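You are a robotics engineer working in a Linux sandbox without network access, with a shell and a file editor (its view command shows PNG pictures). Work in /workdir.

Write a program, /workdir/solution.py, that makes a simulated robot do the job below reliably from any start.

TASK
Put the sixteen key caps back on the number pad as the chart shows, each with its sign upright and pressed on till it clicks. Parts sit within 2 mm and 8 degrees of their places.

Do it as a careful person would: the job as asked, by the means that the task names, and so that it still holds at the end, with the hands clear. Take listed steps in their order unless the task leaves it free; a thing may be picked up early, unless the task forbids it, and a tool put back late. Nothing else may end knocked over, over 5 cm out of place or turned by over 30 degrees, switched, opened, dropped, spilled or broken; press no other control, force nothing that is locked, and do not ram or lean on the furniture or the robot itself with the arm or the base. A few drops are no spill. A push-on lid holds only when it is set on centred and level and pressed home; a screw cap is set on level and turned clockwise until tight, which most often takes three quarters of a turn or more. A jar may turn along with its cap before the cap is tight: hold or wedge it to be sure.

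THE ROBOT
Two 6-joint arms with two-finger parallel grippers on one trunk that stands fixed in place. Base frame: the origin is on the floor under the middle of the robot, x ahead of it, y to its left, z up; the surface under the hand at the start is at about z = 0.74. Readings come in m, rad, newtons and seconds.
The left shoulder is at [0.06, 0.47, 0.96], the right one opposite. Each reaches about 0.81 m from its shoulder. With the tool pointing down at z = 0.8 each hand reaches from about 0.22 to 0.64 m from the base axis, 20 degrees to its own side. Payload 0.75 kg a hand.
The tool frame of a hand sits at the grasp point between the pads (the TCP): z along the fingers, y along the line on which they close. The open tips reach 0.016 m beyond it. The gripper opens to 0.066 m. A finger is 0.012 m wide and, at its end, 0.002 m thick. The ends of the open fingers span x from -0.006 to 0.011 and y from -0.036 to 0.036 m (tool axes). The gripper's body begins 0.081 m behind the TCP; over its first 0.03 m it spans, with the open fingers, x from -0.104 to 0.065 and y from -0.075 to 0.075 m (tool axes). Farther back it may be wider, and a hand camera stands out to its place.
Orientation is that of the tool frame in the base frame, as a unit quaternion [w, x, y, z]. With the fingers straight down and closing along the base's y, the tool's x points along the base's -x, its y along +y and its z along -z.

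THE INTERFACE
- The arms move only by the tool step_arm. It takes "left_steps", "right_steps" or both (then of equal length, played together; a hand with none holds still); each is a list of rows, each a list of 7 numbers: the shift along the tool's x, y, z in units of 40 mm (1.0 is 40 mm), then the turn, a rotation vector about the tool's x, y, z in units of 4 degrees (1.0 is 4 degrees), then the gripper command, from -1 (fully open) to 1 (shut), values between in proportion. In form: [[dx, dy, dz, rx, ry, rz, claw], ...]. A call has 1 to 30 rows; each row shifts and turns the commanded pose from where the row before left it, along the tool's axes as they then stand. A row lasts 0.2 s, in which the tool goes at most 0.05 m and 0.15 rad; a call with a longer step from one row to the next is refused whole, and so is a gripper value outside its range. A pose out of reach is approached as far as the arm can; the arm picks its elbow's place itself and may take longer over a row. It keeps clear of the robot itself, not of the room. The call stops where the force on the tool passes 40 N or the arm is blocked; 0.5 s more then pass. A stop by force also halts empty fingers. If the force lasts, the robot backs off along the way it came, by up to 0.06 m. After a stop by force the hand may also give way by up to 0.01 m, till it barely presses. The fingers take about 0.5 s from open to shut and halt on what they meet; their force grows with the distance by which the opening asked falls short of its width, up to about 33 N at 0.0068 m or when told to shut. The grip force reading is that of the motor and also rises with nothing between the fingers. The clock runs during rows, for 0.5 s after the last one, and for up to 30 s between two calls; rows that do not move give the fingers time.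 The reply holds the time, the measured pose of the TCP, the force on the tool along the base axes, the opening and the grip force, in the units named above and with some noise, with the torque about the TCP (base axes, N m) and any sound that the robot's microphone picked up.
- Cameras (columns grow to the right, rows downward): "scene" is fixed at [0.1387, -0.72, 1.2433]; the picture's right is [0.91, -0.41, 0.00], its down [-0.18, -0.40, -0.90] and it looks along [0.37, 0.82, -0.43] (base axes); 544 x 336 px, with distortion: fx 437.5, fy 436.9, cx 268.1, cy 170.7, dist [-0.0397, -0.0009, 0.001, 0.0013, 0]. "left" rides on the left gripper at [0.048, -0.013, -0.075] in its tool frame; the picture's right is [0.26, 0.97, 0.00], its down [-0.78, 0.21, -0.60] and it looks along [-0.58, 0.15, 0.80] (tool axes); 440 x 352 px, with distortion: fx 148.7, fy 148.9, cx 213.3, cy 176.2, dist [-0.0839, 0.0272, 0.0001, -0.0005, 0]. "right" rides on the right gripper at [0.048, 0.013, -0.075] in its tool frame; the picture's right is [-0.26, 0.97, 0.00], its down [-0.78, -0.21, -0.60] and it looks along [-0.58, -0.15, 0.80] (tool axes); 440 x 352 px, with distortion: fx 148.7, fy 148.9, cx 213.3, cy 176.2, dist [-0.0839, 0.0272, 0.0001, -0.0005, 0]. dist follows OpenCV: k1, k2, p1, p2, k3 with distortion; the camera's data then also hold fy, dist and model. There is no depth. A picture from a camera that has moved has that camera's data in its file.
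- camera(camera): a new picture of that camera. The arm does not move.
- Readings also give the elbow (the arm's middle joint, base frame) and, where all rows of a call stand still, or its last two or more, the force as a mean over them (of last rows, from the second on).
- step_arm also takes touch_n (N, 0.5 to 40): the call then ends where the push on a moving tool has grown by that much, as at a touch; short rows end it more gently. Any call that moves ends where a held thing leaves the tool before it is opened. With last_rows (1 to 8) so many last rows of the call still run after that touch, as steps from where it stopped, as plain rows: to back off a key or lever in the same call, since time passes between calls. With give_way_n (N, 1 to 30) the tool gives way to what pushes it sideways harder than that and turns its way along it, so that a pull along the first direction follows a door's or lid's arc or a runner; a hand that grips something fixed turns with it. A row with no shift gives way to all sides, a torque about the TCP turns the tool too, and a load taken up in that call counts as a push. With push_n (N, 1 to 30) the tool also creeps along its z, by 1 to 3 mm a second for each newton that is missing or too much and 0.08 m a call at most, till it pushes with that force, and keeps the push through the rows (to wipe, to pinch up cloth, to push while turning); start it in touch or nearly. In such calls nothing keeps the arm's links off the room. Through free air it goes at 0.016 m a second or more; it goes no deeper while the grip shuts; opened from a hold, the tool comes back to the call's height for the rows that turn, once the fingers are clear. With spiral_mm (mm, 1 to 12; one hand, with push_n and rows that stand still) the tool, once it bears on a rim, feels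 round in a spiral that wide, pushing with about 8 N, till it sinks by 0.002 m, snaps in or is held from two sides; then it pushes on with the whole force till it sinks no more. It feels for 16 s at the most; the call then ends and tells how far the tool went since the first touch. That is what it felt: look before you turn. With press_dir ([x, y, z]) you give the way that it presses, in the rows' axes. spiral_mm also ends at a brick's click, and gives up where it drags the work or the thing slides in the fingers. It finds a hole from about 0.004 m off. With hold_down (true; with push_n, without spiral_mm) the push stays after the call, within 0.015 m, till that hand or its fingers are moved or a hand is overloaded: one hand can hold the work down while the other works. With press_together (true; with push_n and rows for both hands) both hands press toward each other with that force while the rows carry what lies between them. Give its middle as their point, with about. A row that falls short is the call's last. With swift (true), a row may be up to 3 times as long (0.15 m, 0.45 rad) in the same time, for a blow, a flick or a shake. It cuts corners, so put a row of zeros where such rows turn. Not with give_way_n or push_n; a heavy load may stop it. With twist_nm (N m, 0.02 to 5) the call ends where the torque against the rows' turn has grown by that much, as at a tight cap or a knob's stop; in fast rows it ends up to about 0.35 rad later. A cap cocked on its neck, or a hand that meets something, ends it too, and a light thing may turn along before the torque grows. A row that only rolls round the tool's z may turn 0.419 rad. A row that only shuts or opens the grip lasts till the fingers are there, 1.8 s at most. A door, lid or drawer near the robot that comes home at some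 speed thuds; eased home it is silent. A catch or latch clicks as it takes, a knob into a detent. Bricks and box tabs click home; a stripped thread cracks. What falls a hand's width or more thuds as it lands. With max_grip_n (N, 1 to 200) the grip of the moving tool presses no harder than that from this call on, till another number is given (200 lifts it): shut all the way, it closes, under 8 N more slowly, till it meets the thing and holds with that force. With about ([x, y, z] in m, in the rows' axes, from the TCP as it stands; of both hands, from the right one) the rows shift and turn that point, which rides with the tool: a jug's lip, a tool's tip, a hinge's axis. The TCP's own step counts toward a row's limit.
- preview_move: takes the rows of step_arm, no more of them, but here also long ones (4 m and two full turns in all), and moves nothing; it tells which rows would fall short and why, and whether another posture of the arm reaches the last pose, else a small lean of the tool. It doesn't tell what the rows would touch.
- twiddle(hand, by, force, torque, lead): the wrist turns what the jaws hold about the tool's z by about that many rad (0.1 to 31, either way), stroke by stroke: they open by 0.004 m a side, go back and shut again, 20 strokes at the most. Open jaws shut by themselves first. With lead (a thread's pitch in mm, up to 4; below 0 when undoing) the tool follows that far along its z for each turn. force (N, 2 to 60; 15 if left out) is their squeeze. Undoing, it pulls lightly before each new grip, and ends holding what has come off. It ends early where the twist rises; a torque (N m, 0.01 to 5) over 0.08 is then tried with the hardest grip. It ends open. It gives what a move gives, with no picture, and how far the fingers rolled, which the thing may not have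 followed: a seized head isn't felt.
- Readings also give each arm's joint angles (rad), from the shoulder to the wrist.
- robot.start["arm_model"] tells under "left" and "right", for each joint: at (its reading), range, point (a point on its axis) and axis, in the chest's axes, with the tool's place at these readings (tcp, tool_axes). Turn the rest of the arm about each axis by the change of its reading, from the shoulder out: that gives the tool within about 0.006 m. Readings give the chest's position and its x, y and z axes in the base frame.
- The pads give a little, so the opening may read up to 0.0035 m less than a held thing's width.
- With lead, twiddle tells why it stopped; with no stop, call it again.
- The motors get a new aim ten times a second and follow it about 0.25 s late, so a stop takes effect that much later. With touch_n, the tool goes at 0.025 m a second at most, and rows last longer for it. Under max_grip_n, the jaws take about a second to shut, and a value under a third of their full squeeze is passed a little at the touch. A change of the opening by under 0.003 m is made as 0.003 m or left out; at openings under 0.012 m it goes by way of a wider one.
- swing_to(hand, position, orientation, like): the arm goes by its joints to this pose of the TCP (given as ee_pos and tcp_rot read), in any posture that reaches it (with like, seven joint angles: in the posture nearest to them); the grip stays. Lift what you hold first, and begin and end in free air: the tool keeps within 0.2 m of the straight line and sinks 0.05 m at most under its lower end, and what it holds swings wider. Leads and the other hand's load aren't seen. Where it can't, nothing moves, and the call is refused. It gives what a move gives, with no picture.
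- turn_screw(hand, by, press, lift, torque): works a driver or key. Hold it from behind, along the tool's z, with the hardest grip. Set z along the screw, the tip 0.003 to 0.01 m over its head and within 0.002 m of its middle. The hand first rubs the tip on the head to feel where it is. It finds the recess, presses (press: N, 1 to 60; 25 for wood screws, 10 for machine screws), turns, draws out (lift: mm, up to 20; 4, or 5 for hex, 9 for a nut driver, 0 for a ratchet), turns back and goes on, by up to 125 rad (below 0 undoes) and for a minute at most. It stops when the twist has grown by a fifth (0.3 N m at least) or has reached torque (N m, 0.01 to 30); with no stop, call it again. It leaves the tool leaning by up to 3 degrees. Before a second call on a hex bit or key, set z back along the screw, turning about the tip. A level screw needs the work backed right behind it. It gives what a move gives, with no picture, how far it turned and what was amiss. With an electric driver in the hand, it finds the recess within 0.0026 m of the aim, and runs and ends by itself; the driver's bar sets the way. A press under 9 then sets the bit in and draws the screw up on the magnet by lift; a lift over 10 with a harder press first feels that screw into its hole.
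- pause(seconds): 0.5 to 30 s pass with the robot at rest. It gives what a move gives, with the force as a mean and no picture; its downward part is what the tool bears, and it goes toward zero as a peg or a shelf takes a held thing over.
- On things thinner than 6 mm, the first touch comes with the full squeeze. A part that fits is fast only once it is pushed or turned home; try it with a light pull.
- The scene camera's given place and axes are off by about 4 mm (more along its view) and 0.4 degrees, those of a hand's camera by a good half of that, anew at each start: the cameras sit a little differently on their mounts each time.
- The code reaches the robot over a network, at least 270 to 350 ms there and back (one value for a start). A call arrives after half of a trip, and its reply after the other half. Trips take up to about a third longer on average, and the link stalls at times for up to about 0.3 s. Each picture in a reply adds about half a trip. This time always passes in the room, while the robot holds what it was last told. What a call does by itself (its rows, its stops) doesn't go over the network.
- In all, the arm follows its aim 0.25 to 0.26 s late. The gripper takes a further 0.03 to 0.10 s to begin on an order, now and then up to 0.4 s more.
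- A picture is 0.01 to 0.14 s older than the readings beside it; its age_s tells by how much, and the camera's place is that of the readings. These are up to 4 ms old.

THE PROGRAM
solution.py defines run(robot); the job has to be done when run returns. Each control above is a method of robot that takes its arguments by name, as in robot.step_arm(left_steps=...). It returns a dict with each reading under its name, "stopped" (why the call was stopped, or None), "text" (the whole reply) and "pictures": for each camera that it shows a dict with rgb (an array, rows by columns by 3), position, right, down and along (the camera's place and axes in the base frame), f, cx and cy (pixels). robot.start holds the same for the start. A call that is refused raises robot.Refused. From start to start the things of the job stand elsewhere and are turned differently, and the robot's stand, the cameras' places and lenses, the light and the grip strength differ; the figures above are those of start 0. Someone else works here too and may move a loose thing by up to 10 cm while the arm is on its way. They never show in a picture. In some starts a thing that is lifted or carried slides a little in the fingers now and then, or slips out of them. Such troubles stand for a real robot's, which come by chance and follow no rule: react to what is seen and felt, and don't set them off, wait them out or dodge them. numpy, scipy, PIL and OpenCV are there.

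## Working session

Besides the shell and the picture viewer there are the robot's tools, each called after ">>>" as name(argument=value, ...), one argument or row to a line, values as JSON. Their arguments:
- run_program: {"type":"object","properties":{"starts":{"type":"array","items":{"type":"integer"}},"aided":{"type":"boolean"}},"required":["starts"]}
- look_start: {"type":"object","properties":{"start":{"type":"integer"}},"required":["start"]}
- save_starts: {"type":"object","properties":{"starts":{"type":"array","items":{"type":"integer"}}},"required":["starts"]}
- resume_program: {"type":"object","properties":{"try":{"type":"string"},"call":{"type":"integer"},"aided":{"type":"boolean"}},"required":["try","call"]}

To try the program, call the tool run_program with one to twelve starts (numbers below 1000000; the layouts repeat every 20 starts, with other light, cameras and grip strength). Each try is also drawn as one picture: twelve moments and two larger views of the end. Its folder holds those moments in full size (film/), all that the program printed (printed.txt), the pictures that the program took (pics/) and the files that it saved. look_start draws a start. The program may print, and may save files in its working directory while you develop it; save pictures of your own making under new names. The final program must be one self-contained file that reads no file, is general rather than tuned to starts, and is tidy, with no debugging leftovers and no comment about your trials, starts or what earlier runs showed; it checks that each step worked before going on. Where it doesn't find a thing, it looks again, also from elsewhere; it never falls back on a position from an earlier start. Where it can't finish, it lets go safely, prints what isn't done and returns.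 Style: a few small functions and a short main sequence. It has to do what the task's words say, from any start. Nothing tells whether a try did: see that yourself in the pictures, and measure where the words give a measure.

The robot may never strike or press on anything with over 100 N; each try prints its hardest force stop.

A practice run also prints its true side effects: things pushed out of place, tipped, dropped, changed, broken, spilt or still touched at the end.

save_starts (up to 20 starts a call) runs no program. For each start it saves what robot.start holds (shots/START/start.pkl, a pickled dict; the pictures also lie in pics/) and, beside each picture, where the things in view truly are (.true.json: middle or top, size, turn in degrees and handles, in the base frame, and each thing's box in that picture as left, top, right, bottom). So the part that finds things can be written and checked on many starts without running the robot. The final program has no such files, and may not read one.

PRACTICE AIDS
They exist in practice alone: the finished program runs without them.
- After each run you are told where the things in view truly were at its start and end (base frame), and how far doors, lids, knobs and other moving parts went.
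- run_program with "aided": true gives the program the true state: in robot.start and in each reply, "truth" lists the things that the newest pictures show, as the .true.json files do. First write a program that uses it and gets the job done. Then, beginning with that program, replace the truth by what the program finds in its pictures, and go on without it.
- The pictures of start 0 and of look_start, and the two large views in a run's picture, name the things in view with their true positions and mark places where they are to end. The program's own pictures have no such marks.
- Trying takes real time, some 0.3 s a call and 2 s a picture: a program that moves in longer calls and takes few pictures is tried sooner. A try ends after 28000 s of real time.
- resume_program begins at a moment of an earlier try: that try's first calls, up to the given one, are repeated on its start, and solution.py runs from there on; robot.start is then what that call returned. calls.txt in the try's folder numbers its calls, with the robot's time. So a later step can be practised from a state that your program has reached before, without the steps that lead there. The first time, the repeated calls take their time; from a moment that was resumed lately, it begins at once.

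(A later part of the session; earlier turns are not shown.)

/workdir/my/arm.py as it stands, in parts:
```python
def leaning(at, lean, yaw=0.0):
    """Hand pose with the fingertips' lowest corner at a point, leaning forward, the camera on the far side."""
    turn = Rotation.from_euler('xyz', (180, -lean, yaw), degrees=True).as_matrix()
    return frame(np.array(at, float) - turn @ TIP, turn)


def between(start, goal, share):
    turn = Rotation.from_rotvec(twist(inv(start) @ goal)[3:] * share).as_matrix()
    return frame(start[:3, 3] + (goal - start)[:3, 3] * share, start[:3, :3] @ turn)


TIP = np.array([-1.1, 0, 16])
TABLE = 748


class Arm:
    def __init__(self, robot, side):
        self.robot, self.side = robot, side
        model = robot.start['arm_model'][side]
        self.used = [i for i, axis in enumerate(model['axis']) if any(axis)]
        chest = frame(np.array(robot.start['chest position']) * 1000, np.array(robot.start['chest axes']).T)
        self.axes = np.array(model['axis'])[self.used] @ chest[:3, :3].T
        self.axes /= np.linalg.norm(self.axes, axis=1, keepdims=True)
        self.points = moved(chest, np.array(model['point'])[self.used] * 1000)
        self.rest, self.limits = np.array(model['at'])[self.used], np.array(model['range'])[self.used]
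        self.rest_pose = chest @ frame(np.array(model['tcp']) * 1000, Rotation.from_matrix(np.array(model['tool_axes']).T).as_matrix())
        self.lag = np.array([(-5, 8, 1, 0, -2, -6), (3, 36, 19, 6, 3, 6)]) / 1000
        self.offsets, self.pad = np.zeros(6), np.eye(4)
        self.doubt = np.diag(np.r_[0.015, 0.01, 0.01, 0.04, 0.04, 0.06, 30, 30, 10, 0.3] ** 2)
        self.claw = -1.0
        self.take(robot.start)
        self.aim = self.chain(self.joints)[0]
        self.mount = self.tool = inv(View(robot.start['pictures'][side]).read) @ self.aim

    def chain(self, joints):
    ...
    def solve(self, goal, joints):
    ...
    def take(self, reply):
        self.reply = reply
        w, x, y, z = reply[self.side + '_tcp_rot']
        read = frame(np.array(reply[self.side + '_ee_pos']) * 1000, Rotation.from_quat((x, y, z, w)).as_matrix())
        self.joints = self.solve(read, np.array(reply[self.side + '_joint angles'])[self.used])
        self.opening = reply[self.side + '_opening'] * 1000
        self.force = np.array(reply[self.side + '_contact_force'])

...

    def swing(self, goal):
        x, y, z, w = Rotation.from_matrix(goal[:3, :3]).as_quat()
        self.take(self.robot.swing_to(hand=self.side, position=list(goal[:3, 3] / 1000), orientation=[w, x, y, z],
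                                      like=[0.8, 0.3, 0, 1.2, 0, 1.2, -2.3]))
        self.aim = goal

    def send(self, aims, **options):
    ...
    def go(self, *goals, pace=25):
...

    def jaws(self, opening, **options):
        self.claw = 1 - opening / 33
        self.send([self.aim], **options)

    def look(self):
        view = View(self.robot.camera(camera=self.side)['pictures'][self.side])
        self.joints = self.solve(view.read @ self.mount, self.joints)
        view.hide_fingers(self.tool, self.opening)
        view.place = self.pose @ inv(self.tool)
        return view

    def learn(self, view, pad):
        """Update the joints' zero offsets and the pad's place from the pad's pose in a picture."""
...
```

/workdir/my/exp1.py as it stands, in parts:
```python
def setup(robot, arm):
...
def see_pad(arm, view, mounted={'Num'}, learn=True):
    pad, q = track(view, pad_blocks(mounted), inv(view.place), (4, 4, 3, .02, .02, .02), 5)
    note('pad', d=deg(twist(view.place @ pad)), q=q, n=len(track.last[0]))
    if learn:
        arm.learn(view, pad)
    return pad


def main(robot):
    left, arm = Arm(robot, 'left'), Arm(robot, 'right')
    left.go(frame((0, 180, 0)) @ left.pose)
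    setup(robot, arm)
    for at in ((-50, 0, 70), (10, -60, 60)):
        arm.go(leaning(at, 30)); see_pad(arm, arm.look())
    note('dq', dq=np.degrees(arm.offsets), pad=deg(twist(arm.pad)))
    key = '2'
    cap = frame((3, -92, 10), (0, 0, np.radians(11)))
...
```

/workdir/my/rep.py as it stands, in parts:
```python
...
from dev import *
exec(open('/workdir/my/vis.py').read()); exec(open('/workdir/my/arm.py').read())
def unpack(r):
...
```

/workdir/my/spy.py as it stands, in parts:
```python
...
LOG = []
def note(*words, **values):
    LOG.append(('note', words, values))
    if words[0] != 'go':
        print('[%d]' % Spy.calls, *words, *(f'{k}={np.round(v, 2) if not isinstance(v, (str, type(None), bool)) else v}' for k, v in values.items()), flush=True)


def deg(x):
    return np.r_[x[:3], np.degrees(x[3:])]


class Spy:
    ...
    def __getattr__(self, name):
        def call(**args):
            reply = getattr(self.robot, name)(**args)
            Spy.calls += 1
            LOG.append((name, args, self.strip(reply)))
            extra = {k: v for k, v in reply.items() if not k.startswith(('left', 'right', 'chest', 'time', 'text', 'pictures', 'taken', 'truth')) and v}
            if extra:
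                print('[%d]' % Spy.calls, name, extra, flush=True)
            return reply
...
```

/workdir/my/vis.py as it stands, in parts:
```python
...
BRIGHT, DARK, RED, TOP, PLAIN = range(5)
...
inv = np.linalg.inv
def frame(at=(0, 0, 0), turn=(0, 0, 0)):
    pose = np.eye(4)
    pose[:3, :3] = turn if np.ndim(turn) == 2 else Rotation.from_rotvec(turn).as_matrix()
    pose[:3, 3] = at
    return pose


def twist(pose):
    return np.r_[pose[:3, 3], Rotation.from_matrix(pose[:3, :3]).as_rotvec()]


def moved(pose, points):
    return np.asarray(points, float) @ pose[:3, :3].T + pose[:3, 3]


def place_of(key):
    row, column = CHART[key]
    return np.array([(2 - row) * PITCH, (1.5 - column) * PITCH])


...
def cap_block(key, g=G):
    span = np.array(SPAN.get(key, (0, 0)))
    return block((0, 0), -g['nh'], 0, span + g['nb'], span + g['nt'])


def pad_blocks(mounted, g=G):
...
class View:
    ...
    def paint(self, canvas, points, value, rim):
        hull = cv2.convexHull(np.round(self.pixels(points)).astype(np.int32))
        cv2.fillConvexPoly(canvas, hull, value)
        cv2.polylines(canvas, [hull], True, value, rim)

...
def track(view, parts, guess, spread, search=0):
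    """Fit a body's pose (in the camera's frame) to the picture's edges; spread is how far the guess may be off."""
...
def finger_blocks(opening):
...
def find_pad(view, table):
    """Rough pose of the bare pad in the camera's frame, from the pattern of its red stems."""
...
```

```bash
cd /workdir; python3 - <<'E'
import pickle,numpy as np
np.set_printoptions(precision=1,suppress=True,linewidth=200)
L=pickle.load(open('runs/009_start1/log.pkl','rb'))
D={}
for e in L:
    if e[0]=='id': D.setdefault(e[1],[]).append(e[2])
q0=list(D.values())[0][0][0]
for k,v in D.items():
    q=np.array([x[0] for x in v])-q0; p=np.array([x[1] for x in v])
    print(k,'sd q',(q[2:]-q[:-2]).std(0)*1000/1.41,'sd p',np.round((p[2:]-p[:-2]).std(0)/1.41,2).tolist(),'dt',np.diff([x[2] for x in v]).mean().round(2))
    print('    j5',q[:,4]*1000,'y',p[:,1])
E
```

```text
rot.02 sd q [0.2 0.4 0.8 1.1 1.4 1.1] sd p [0.08, 0.13, 0.26] dt 1.07
    j5 [ 0.   0.6  1.5  0.2  2.5  3.4 -0.4 -0.1  0.9  1.2  1.7  3.5] y [-55.9 -55.7 -55.5 -55.6 -55.6 -55.4 -55.  -54.9 -54.7 -54.6 -54.5 -54.3]
rot.3 sd q [0.4 0.4 0.5 1.6 1.5 0.8] sd p [0.17, 0.24, 0.19] dt 1.07
    j5 [-7.8 -3.4 -1.9 -0.9 -1.1 -0.8 -1.   0.5  2.2  0.2  0.4  0.9] y [-52.7 -53.7 -53.7 -53.7 -53.7 -53.6 -53.6 -53.9 -54.  -53.9 -53.9 -53.8]
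y1 sd q [0.2 1.  1.7 0.5 1.2 0.8] sd p [0.14, 0.25, 0.11] dt 1.09
    j5 [-1.3  0.6 -0.5 -1.2 -2.5 -2.7 -0.7 -0.9 -1.2 -3.8 -3.2 -3.4] y [-53.4 -53.7 -53.8 -53.9 -53.4 -53.5 -53.6 -53.6 -53.6 -54.3 -54.2 -54.2]
y3 sd q [0.4 0.6 2.8 0.7 1.6 1.5] sd p [0.43, 0.49, 0.86] dt 1.09
    j5 [-10.6  -5.3  -7.6  -3.3  -4.7  -3.2  -5.8  -2.7  -5.7  -6.5  -8.7  -5.4] y [-55.5 -56.  -55.5 -55.8 -55.2 -55.5 -55.  -55.5 -54.2 -55.1 -55.8 -56.2]
y10 sd q [0.8 1.9 3.9 1.3 2.2 1.2] sd p [0.47, 0.64, 0.75] dt 1.11
    j5 [-28.   -0.9 -27.2  -8.  -29.8  -4.9 -27.2  -1.9 -25.8  -2.  -26.9  -4.6] y [-61.4 -56.7 -60.2 -57.6 -60.9 -56.5 -60.8 -56.9 -62.1 -58.1 -62.3 -57.1]
y10 in 10 sd q [0.8 1.8 5.3 0.8 2.5 1.4] sd p [0.66, 0.88, 1.16] dt 2.9
    j5 [-32.7  -1.3 -29.4  -6.4 -32.   -4.7 -31.4  -6.2 -24.6  -6.9 -29.   -3.5] y [-62.6 -56.4 -61.4 -57.6 -62.5 -57.3 -61.7 -57.1 -61.2 -59.3 -61.6 -57. ]
y10 in 10 + still sd q [1.3 2.  3.8 1.3 2.2 1.1] sd p [0.66, 0.58, 0.68] dt 4.5
    j5 [-22.8  -3.7 -28.8  -1.8 -30.   -2.5 -30.5  -5.5 -25.7  -2.4 -22.3   0.1] y [-60.7 -56.2 -61.7 -56.7 -61.7 -55.9 -62.1 -56.5 -60.4 -55.7 -61.2 -56.1]
y10 in 30 sd q [0.7 1.7 3.6 1.6 3.2 1.2] sd p [0.43, 0.2, 0.61] dt 6.88
    j5 [-23.8  -5.8 -24.8  -2.2 -27.5  -0.3 -27.   -9.3 -28.3  -0.8 -26.7  -4.3] y [-60.4 -56.7 -60.2 -56.7 -60.3 -56.5 -60.6 -56.9 -60.2 -56.5 -60.4 -56.8]
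y10 touch sd q [0.8 2.  4.7 1.5 3.1 1.8] sd p [0.56, 0.56, 0.82] dt 1.31
    j5 [-30.3  -6.2 -26.5   3.3 -24.7  -0.9 -29.2  -3.2 -29.   -0.2 -25.4  -5. ] y [-61.  -57.3 -60.8 -55.7 -60.3 -56.9 -61.1 -56.6 -60.5 -56.4 -59.5 -56.9]
swing sd q [0.8 0.6 1.4 1.5 1.2 1.7] sd p [0.21, 0.33, 0.26] dt 1.14
    j5 [ -3.1 -25.8  -4.4 -28.3  -3.8 -26.6  -4.  -29.2  -3.8 -29.   -2.  -26.7] y [-56.4 -60.8 -57.3 -61.3 -57.1 -61.1 -57.9 -60.8 -57.5 -61.3 -57.3 -61.1]
jaws sd q [0.4 0.6 1.8 2.8 4.3 2.1] sd p [0.62, 0.62, 0.38] dt 1.26
    j5 [-32.5 -32.4 -27.7 -25.4 -25.8 -34.6 -32.5 -40.1 -30.4 -28.7 -31.1 -31.1] y [-61.7 -62.7 -62.8 -63.6 -63.3 -62.1 -62.3 -62.  -63.3 -63.1 -63.1 -63.8]
```

```bash
cd /workdir; python3 - <<'E'
s=open('my/arm.py').read()
s=s.replace("""        self.joints = self.solve(read, np.array(reply[self.side + '_joint angles'])[self.used])
""","""        self.read = read
        self.joints = self.solve(read, np.array(reply[self.side + '_joint angles'])[self.used])
""")
s=s.replace("""        self.claw = -1.0
""","""        self.claw, self.looks = -1.0, 0
""")
s=s.replace("""        self.joints = self.solve(view.read @ self.mount, self.joints)
""","""        self.looks += 1
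        self.mount = between(self.mount, inv(view.read) @ self.read, 1 / self.looks)
        self.joints = self.solve(view.read @ self.mount, self.joints)
""")
s=s.replace("""    def swing(self, goal):
""","""    def swing(self, goal, like=(0.8, 0.3, 1.2, 0, 1.2, -2.3)):
""").replace("like=[0.8, 0.3, 0, 1.2, 0, 1.2, -2.3]","like=np.insert(like, 2, 0).tolist()")
s=s.replace("""    def jaws(self""","""    def nudge(self, goal):
        first = self.joints
        joints = self.solve(self.pad @ goal, first + self.offsets) - self.offsets
        way = np.clip((joints - first) / 0.0007, -1, 1)
        lag = self.lag.mean(0) + way * (self.lag[0] - self.lag[1]) / 2
        self.swing(self.chain(joints - lag)[0], joints)
        for edge, sign in enumerate((1, -1)):
            self.lag[edge] += 0.4 * (way == sign) * np.clip(self.joints - joints, -0.008, 0.008)
        note('go', 'nudge', miss=twist(self.pose)[:3] - goal[:3, 3], dq=(joints - first) * 1000, err=(self.joints - joints) * 1000, lag=(self.joints - joints + lag) * 1000)  #dev

    def press(self, force, sink=0, **options):
        joints = self.joints
        jacobian = self.chain(joints)[1]
        way = np.sign(np.linalg.solve(jacobian, (0, 0, -1, 0, 0, 0)))
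        lag = self.lag.mean(0) + way * (self.lag[0] - self.lag[1]) / 2
        return lag, -jacobian[2] / 1000 / STIFFNESS

    def jaws(self""")
s=s.replace("TABLE = 748","TABLE = 748\nSTIFFNESS = np.array([100, 280, 200, 50, 90, 10])")
open('my/arm.py','w').write(s)
s=open('my/exp1.py').read()
s=s[:s.index('def main')]+'''
def see_held(arm, view, key, guess, spread, search=0):
    hidden, view.hidden = view.hidden, np.zeros_like(view.hidden)
    for part, _ in finger_blocks(arm.opening):
        if part[:, 1].mean() * (1 if arm.side == 'right' else -1) > 0:
            view.paint(view.hidden, moved(arm.tool, part), 255, 3)
    held, q = track(view, [(cap_block(key), TOP)], guess, spread, search)
    note('held', tool=deg(twist(inv(held) @ arm.tool)), q=q, n=len(track.last[0]), op=arm.opening)
    view.hidden = hidden
    view.paint(view.hidden, moved(held, cap_block(key)), 255, 5)
    return held


def main(robot):
    left, arm = Arm(robot, 'left'), Arm(robot, 'right')
    left.go(frame((0, 180, 0)) @ left.pose)
    setup(robot, arm)
    for at in ((-50, 0, 70), (10, -60, 60)):
        arm.go(leaning(at, 30)); see_pad(arm, arm.look())
    key = '2'
    cap = frame((3, -92, 10), (0, 0, np.radians(11)))
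    grip = lambda up: leaning((-1, 0, up), 30)
    arm.jaws(34)
    for up in (12, -4.5, -4.5):
        (arm.go if up > 0 else arm.nudge)(cap @ grip(up))
        view = arm.look()
        M, q = track(view, [(cap_block(key), TOP)], inv(view.place) @ cap, (3, 3, .01, 1e-4, 1e-4, .1), 5)
        cap = view.place @ M
        note('cap', cap=deg(twist(cap)), q=q, tip=moved(inv(cap) @ arm.pose, TIP))
    arm.jaws(0, max_grip_n=20)
    note('shut', op=arm.opening, f=arm.reply['right_grasp_force'])
    view = arm.look()
    held = see_held(arm, view, key, inv(view.place) @ cap, (3, 3, .01, 1e-4, 1e-4, .1), 3)
    arm.go(frame((0, 0, 35)) @ arm.pose)
    held = see_held(arm, arm.look(), key, held, (3, 3, .01, 1e-4, 1e-4, .1), 3)
    local = np.eye(4)
    for z in (42, 37, 35, 35, 35, 35):
        (arm.go if z > 40 else arm.nudge)(local @ frame((*place_of(key), z)) @ inv(held) @ arm.tool)
        view = arm.look()
        held = see_held(arm, view, key, held, (.5, .5, .01, 1e-4, 1e-4, .02))
        pad = see_pad(arm, view, learn=False)
        local = view.place @ pad
        rel = deg(twist(inv(frame((*place_of(key), 0))) @ inv(pad) @ held))
        note('rel', d=rel)
        if z == 35 and np.hypot(*rel[:2]) < 0.4: break
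    base = arm.solve(arm.pad @ local @ frame((*place_of(key), 31)) @ inv(held) @ arm.tool, arm.joints + arm.offsets) - arm.offsets
    lag, per = arm.press(0)
    for force in (0, 2, 4, 7, 10, 14, 18, 22, 26, 30):
        arm.send([arm.chain(base - lag + per * force)[0]])
        if 'click' in arm.reply['text']: print(arm.reply['text'])
        view = arm.look()
        held2 = see_held(arm, view, key, held, (1.5, 1.5, 1, .1, .1, .05))
        pad = see_pad(arm, view, learn=False)
        note('rel', force, d=deg(twist(inv(frame((*place_of(key), 0))) @ inv(pad) @ held)), d2=deg(twist(inv(frame((*place_of(key), 0))) @ inv(pad) @ held2)), F=arm.force)
    arm.send([arm.chain(base - lag)[0]])
    arm.jaws(22)
    arm.look()
    arm.go(frame((0, 0, 30)) @ arm.pose)
    arm.look()
'''
open('my/exp1.py','w').write(s)
E
cat my/vis.py my/arm.py my/spy.py my/exp1.py > solution.py
```

```text
(no output)
```

>>> run_program(
  starts=[1],
)

```text
start 1: the program ran to its end; ended at 59 s after 55 calls; force stops 0; side effects: none; picture: runs/010_start1/film.png
truly, at the start (base frame, m): key cap middle [0.582, 0.093, 0.753], turned -94.0 degrees; key cap middle [0.52, -0.192, 0.753], turned -85.0 degrees; key cap middle [0.452, 0.038, 0.753], turned -77.0 degrees; key cap middle [0.455, 0.092, 0.753], turned -85.0 degrees; key cap middle [0.454, -0.247, 0.753], turned -81.0 degrees; key cap middle [0.522, 0.143, 0.753], turned -85.0 degrees; key cap middle [0.521, 0.042, 0.753], turned -93.0 degrees; key cap middle [0.587, -0.191, 0.753], turned -100.0 degrees; key cap middle [0.452, 0.145, 0.753], turned -79.0 degrees; key cap middle [0.517, -0.247, 0.753], turned -94.0 degrees; key cap middle [0.457, -0.194, 0.753], turned -86.0 degrees; key cap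 middle [0.523, -0.142, 0.753], turned -79.0 degrees; key cap middle [0.453, -0.141, 0.753], turned -80.0 degrees; key cap middle [0.518, 0.096, 0.753], turned -90.0 degrees; key cap middle [0.584, 0.043, 0.753], turned -91.0 degrees; key cap middle [0.586, -0.142, 0.753], turned -96.0 degrees
truly, at the end (base frame, m): key cap middle [0.582, 0.093, 0.753], turned -94.0 degrees; key cap middle [0.52, -0.192, 0.753], turned -85.0 degrees; key cap middle [0.452, 0.038, 0.753], turned -77.0 degrees; key cap middle [0.455, 0.092, 0.753], turned -85.0 degrees; key cap middle [0.454, -0.247, 0.753], turned -81.0 degrees; key cap middle [0.522, 0.143, 0.753], turned -85.0 degrees; key cap middle [0.521, 0.042, 0.753], turned -93.0 degrees; key cap middle [0.587, -0.191, 0.753], turned -100.0 degrees; key cap middle [0.452, 0.145, 0.753], turned -79.0 degrees; key cap middle [0.517, -0.247, 0.753], turned -94.0 degrees; key cap middle [0.457, -0.194, 0.753], turned -86.0 degrees; key cap middle [0.501, -0.041, 0.773], turned -89.0 degrees; key cap middle [0.453, -0.141, 0.753], turned -80.0 degrees; key cap middle [0.517, 0.096, 0.753], turned -90.0 degrees; key cap middle [0.584, 0.043, 0.753], turned -91.0 degrees; key cap middle [0.586, -0.142, 0.753], turned -96.0 degrees
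  0.05 -0.47 -0.12  0.14  0.08] q=0.97 n=526
[32] rel 0 d=[ 0.38 -0.55 31.52 -0.14 -0.17  0.08] d2=[ 0.21 -0.54 31.63  0.08  0.13  0.01] F=[-2.6 -2.2  4.7]
[33] step_arm {'heard': 'snap'}
[34] held tool=[  -9.82    0.32    8.15 -173.63    0.11  -46.61] q=0.95 n=20 op=14.9
[34] pad d=[-0.5   0.24 -0.64 -0.14  0.13  0.13] q=0.98 n=536
[34] rel 2 d=[ 0.17 -0.42 30.58 -0.23 -0.15  0.14] d2=[-0.06 -0.37 30.73 -0.55  0.16 -0.11] F=[-4.3 -4.7  7.5]
[36] held tool=[  -9.81    0.35    8.16 -173.85   -0.11  -46.37] q=1.0 n=20 op=14.9
[36] pad d=[-0.35  0.2  -0.65 -0.16  0.05  0.11] q=0.97 n=537
[36] rel 4 d=[ 0.2  -0.43 30.61 -0.28 -0.01  0.02] d2=[-0.01 -0.4  30.79 -0.41  0.12 -0.33] F=[-5.4 -4.9  8.3]
[38] held tool=[ -9.79   0.35   8.18 173.88   0.42  46.28] q=0.95 n=20 op=14.9
[38] pad d=[-0.37  0.25 -0.58 -0.15  0.09  0.12] q=0.96 n=535
[38] rel 7 d=[ 0.19 -0.4  30.53 -0.31 -0.04 -0.  ] d2=[-0.04 -0.37 30.7  -0.26  0.03 -0.51] F=[-1.5 -2.1 11.5]
[40] held tool=[  -9.85    0.37    8.14 -173.91   -0.45  -46.3 ] q=1.0 n=20 op=14.9
[40] pad d=[-0.1   0.26 -0.37 -0.19  0.24  0.09] q=0.96 n=536
[40] rel 10 d=[ 0.14 -0.47 30.43 -0.04 -0.28  0.12] d2=[-0.03 -0.48 30.63 -0.09 -0.2  -0.43] F=[ 0.8  1.3 15.8]
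[42] held tool=[ -9.86   0.4    8.13 173.85   0.43  46.25] q=1.0 n=20 op=14.9
[42] pad d=[-0.25  0.24 -0.46 -0.2   0.1   0.09] q=0.97 n=531
[42] rel 14 d=[ 0.17 -0.49 30.49  0.11 -0.16  0.32] d2=[ 0.01 -0.52 30.71  0.19 -0.1  -0.19] F=[ 0.2 -0.4 18.8]
[44] held tool=[ -9.87   0.37   8.13 173.93   0.63  46.18] q=1.0 n=20 op=14.9
[44] pad d=[-0.19  0.17 -0.48 -0.24  0.16  0.09] q=0.97 n=530
[44] rel 18 d=[ 0.13 -0.53 30.4   0.17 -0.19  0.27] d2=[-0.02 -0.55 30.63  0.23 -0.19 -0.37] F=[ 0.4  0.5 23.1]
[46] held tool=[ -9.84   0.37   8.13 173.92   0.67  45.89] q=1.0 n=20 op=14.9
[46] pad d=[-0.2  -0.13 -0.34 -0.15  0.08  0.11] q=0.97 n=534
[46] rel 22 d=[ 0.15 -0.51 30.31  0.29 -0.1   0.37] d2=[ 0.   -0.52 30.57  0.44 -0.27 -0.28] F=[ 3.5  4.6 26.1]
[48] held tool=[  -9.82    0.35    8.16 -174.02   -0.34  -45.71] q=1.0 n=20 op=14.9
[48] pad d=[-0.28 -0.28 -0.32 -0.14  0.04  0.14] q=0.97 n=537
[48] rel 26 d=[ 0.15 -0.52 30.29  0.3  -0.05  0.24] d2=[ 0.   -0.52 30.54  0.19 -0.35 -0.26] F=[ 3.   3.9 28.1]
[50] held tool=[  -9.83    0.32    8.17 -173.98   -0.4   -45.78] q=1.0 n=20 op=14.9
[50] pad d=[-0.34 -0.32 -0.44 -0.1  -0.04  0.19] q=0.97 n=543
[50] rel 30 d=[ 0.15 -0.5  30.32  0.22  0.05  0.18] d2=[ 0.01 -0.48 30.56  0.11 -0.2  -0.36] F=[ 3.4  3.8 29.9]
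real 133 cpu 5
```

```bash
cd /workdir; cat > my/gos.py <<'E'
import pickle,numpy as np,sys
np.set_printoptions(precision=1,suppress=True,linewidth=200)
L=pickle.load(open(sys.argv[1]+'/log.pkl','rb'))
for e in L:
    if e[0]=='note' and e[1][0]=='go': print(e[1][1],*[f'{k}={v}' for k,v in e[2].items()])
E
grep -v '] pad ' runs/010_start1/printed.txt | cut -c1-220; python3 my/gos.py runs/010_start1
```

```text
[1] fingers d=[-3.81 -1.66  2.52  0.03 -0.02 -0.05] q=1.0
[10] cap cap=[  2.91 -92.1   10.    -0.    -0.    10.33] q=0.96 tip=[-1.26 -0.79 12.86]
[12] cap cap=[  2.85 -91.95  10.    -0.    -0.    10.45] q=0.93 tip=[ 0.87  0.23 -2.56]
[14] cap cap=[  2.87 -91.88  10.    -0.    -0.    10.44] q=1.0 tip=[-2.18  0.22 -5.39]
[15] shut op=14.9 f=17.2
[16] held tool=[ -9.96   0.42   8.36 173.65  -1.4   46.1 ] q=1.0 n=21 op=14.9
[18] held tool=[-10.03   0.35   8.36 173.83  -0.35  46.15] q=1.0 n=21 op=14.9
[20] held tool=[-10.18   0.55   8.36 173.79  -0.57  46.14] q=0.9 n=20 op=14.9
[20] rel d=[-0.1  -0.8  43.14  0.13 -0.41  0.26]
[22] held tool=[ -9.96   0.46   8.36 173.82  -0.39  46.15] q=0.7 n=20 op=14.9
[22] rel d=[ 0.02  0.89 35.93 -0.05 -0.07 -0.16]
[24] held tool=[ -9.91   0.41   8.36 173.86  -0.15  46.16] q=0.95 n=20 op=14.9
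[24] rel d=[-0.56  0.25 34.12 -0.11  0.   -0.09]
[26] held tool=[ -9.95   0.42   8.36 173.86  -0.16  46.16] q=1.0 n=20 op=14.9
[26] rel d=[-0.63  0.38 33.8   0.21  0.05 -0.03]
[28] held tool=[-10.08   0.5    8.36 173.82  -0.39  46.15] q=0.9 n=20 op=14.9
[28] rel d=[ 1.03  0.15 37.13 -0.18 -0.09 -0.04]
[30] held tool=[-10.01   0.46   8.36 173.83  -0.37  46.15] q=0.95 n=20 op=14.9
[30] rel d=[ 1.29 -0.06 36.75  0.12 -0.28 -0.3 ]
[32] held tool=[ -9.88   0.46   8.19 173.53  -0.17  46.55] q=1.0 n=20 op=14.9
[32] rel 0 d=[ 0.38 -0.55 31.52 -0.14 -0.17  0.08] d2=[ 0.21 -0.54 31.63  0.08  0.13  0.01] F=[-2.6 -2.2  4.7]
[33] step_arm {'heard': 'snap'}
[34] held tool=[  -9.82    0.32    8.15 -173.63    0.11  -46.61] q=0.95 n=20 op=14.9
[34] rel 2 d=[ 0.17 -0.42 30.58 -0.23 -0.15  0.14] d2=[-0.06 -0.37 30.73 -0.55  0.16 -0.11] F=[-4.3 -4.7  7.5]
[36] held tool=[  -9.81    0.35    8.16 -173.85   -0.11  -46.37] q=1.0 n=20 op=14.9
[36] rel 4 d=[ 0.2  -0.43 30.61 -0.28 -0.01  0.02] d2=[-0.01 -0.4  30.79 -0.41  0.12 -0.33] F=[-5.4 -4.9  8.3]
[38] held tool=[ -9.79   0.35   8.18 173.88   0.42  46.28] q=0.95 n=20 op=14.9
[38] rel 7 d=[ 0.19 -0.4  30.53 -0.31 -0.04 -0.  ] d2=[-0.04 -0.37 30.7  -0.26  0.03 -0.51] F=[-1.5 -2.1 11.5]
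[40] held tool=[  -9.85    0.37    8.14 -173.91   -0.45  -46.3 ] q=1.0 n=20 op=14.9
[40] rel 10 d=[ 0.14 -0.47 30.43 -0.04 -0.28  0.12] d2=[-0.03 -0.48 30.63 -0.09 -0.2  -0.43] F=[ 0.8  1.3 15.8]
[42] held tool=[ -9.86   0.4    8.13 173.85   0.43  46.25] q=1.0 n=20 op=14.9
[42] rel 14 d=[ 0.17 -0.49 30.49  0.11 -0.16  0.32] d2=[ 0.01 -0.52 30.71  0.19 -0.1  -0.19] F=[ 0.2 -0.4 18.8]
[44] held tool=[ -9.87   0.37   8.13 173.93   0.63  46.18] q=1.0 n=20 op=14.9
[44] rel 18 d=[ 0.13 -0.53 30.4   0.17 -0.19  0.27] d2=[-0.02 -0.55 30.63  0.23 -0.19 -0.37] F=[ 0.4  0.5 23.1]
[46] held tool=[ -9.84   0.37   8.13 173.92   0.67  45.89] q=1.0 n=20 op=14.9
[46] rel 22 d=[ 0.15 -0.51 30.31  0.29 -0.1   0.37] d2=[ 0.   -0.52 30.57  0.44 -0.27 -0.28] F=[ 3.5  4.6 26.1]
[48] held tool=[  -9.82    0.35    8.16 -174.02   -0.34  -45.71] q=1.0 n=20 op=14.9
[48] rel 26 d=[ 0.15 -0.52 30.29  0.3  -0.05  0.24] d2=[ 0.   -0.52 30.54  0.19 -0.35 -0.26] F=[ 3.   3.9 28.1]
[50] held tool=[  -9.83    0.32    8.17 -173.98   -0.4   -45.78] q=1.0 n=20 op=14.9
[50] rel 30 d=[ 0.15 -0.5  30.32  0.22  0.05  0.18] d2=[ 0.01 -0.48 30.56  0.11 -0.2  -0.36] F=[ 3.4  3.8 29.9]
real 133 cpu 5
left miss=[-0.5  2.3 10.3] dq=[-287.9 -521.   674.6   -6.9 -154.2 -288.6] err=[ -6.7 -33.2  -0.7   3.7 -11.3 -10.5] lag=[-3.7  2.8  0.3  9.7 -8.3 -4.5]
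right miss=[-1.6  0.2 -0.8] dq=[  -7.5  265.6 -243.    -7.5  -19.9   -4.8] err=[ 3.2  0.3  2.1 -2.   2.4 -1. ] lag=[ 6.2  8.3 21.1 -2.   0.4  5. ]
right miss=[-0.2 -1.2 -0.4] dq=[-166.1   -0.8   38.3   29.1 -110.3 -146.8] err=[-1.4 -0.7  1.8  2.   1.7 -6.8] lag=[ 2.8 14.4 21.6  1.2  4.7 -1.2]
right miss=[ 0.2 -0.6  1. ] dq=[ -69.1  -46.9  244.6  -23.3 -277.7 -146.4] err=[-0.6 -1.6 -1.4  2.5  5.2 -6. ] lag=[ 3.1 34.4 -0.4  8.5  8.9 -3.2]
nudge miss=[1.  0.5 1.9] dq=[  3.7  40.1  -6.9 -45.5 -22.1  64. ] err=[  1.1  -2.7   0.9 -15.6  -2.2  14.6] lag=[-3.9  5.5 21.5 -8.6  3.6  8.6]
nudge miss=[-1.1  0.4 -1.1] dq=[ -0.5   0.9   2.9  12.7  -0.1 -12.1] err=[ 0.3  0.6  2.2  6.7 -3.5 -3.3] lag=[ 2.9  7.7  2.6  6.7 -1.3 -2.9]
right miss=[0.9 0.5 1.7] dq=[  0.  -73.3  -1.   70.6  63.5 -80.4] err=[-1.4 -2.9  0.1  2.8 -4.4 -6.1] lag=[-2.  32.5 17.6  5.5 -5.4 -7. ]
right miss=[-0.6 -0.6  0.4] dq=[ 203.8  235.9 -449.   -20.6  359.8  289.1] err=[ 1.4 -5.5 11.2 -8.6 -6.5  4.3] lag=[-3.1  1.8 32.1 -4.8 -9.2  1.5]
nudge miss=[-0.1  0.6 -0.5] dq=[ -0.1  17.6 -15.6   5.8   4.7  -0.1] err=[-0.2  0.2  1.1  2.4 -4.5 -2.1] lag=[ 0.   5.3 25.2  3.  -9.8 -4.5]
nudge miss=[-0.3  0.2 -1. ] dq=[-1.8 -2.2  7.4  0.7 -6.8 -1.9] err=[ 1.1  2.6 -1.2 -1.7  0.7  1.3] lag=[ 4.6 36.8  0.1 -0.1  5.6 -2.1]
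nudge miss=[-0.5  0.2 -1.1] dq=[-1.6 -2.5  1.8  1.7 -2.4 -3.1] err=[ 0.3  0.6  2.6  0.3 -3.9  2.6] lag=[ 4.2 35.8  3.4  1.1  1.3 -0.2]
nudge miss=[0.1 0.2 1.3] dq=[-0.4 -0.2 -3.7 -0.8  5.5 -3.6] err=[ 0.2  1.8 -9.4  4.5 11.6 -0.9] lag=[ 2.6 26.  15.1  8.3  4.5 -2.7]
nudge miss=[ 1.5 -0.3  1.5] dq=[ 0.2 -0.7  8.6  0.  -8.9  4.2] err=[-0.8 -0.1 -3.6 -5.3  2.6  5.3] lag=[-1.9 35.4 -1.7 -2.1  6.2  4.2]
right miss=[ 0.6 -0.   0.3] dq=[  0.  -50.8  -8.5  24.4  51.3 -38.5] err=[-0.9  3.6 -9.4  4.7  8.8 -4.2] lag=[-0.9 39.  12.   5.7  4.8 -6.4]
```

```bash
cd /workdir; cat > my/exp3.py <<'E'


def setup(robot, arm):
    view = View(robot.start['pictures'][arm.side])
    view.layers[DARK] = -view.rgb[..., 0] - view.rgb[..., 1]
    arm.tool, q = track(view, finger_blocks(arm.opening), arm.mount, (3, 3, 3, .003, .003, .003), 8)
    note('fingers', d=deg(twist(inv(arm.mount) @ arm.tool)), q=q)
    arm.swing(leaning((440, -90 if arm.side == 'right' else 40, 890), 30))
    view = arm.look()
    pad = find_pad(view, TABLE)
    pad, q = track(view, pad_blocks({'Num'}), pad, (10, 10, 8, .05, .05, .05), 6)
    w = twist(view.place @ pad)
    arm.pad = frame(w[:3], (0, 0, w[5]))
    arm.learn(view, pad)
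    keep(arm, view, q)


def keep(arm, view, q):
    LOG.append(('view', arm.side, dict(place=view.place, tool=arm.tool, opening=arm.opening, q=q)))


def see_pad(arm, view, mounted={'Num'}):
    pad, q = track(view, pad_blocks(mounted), inv(view.place), (4, 4, 3, .02, .02, .02), 5)
    n = len(track.last[0])
    LOG.append(('note', ('pad',), dict(d=deg(twist(view.place @ pad)), q=q, n=n)))
    if q > 0.7 and n > 150:
        arm.learn(view, pad)
    keep(arm, view, q)


def main(robot):
    left, right = Arm(robot, 'left'), Arm(robot, 'right')
    left.go(frame((0, 150, 0)) @ left.pose)
    setup(robot, right)
    right.claw = 1 - 34 / 33
    for at in ((-70, -30, 55), (-85, -140, 30), (-20, -140, 30), (45, -115, 30), (62, -140, 14), (-3, -197, 14), (-63, -144, 14), (-67, -92, 14)):
        right.go(leaning(at, 30)); see_pad(right, right.look())
    right.go(leaning((-80, -150, 90), 30), leaning((-160, -250, 150), 30))
    setup(robot, left)
    left.claw = 1 - 34 / 33
    for at in ((-85, 60, 55), (-85, 140, 30), (-20, 140, 30), (35, 125, 30), (55, 125, 14), (0, 193, 14), (0, 92, 14), (-68, 88, 14)):
        left.go(leaning(at, 36)); see_pad(left, left.look())
    left.go(leaning((-85, 140, 80), 36))
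E
sed -i "s/^            if extra:/            if extra and name != 'camera':/" my/spy.py
cat my/vis.py my/arm.py my/spy.py my/exp3.py > solution.py
```

```text
(no output)
```

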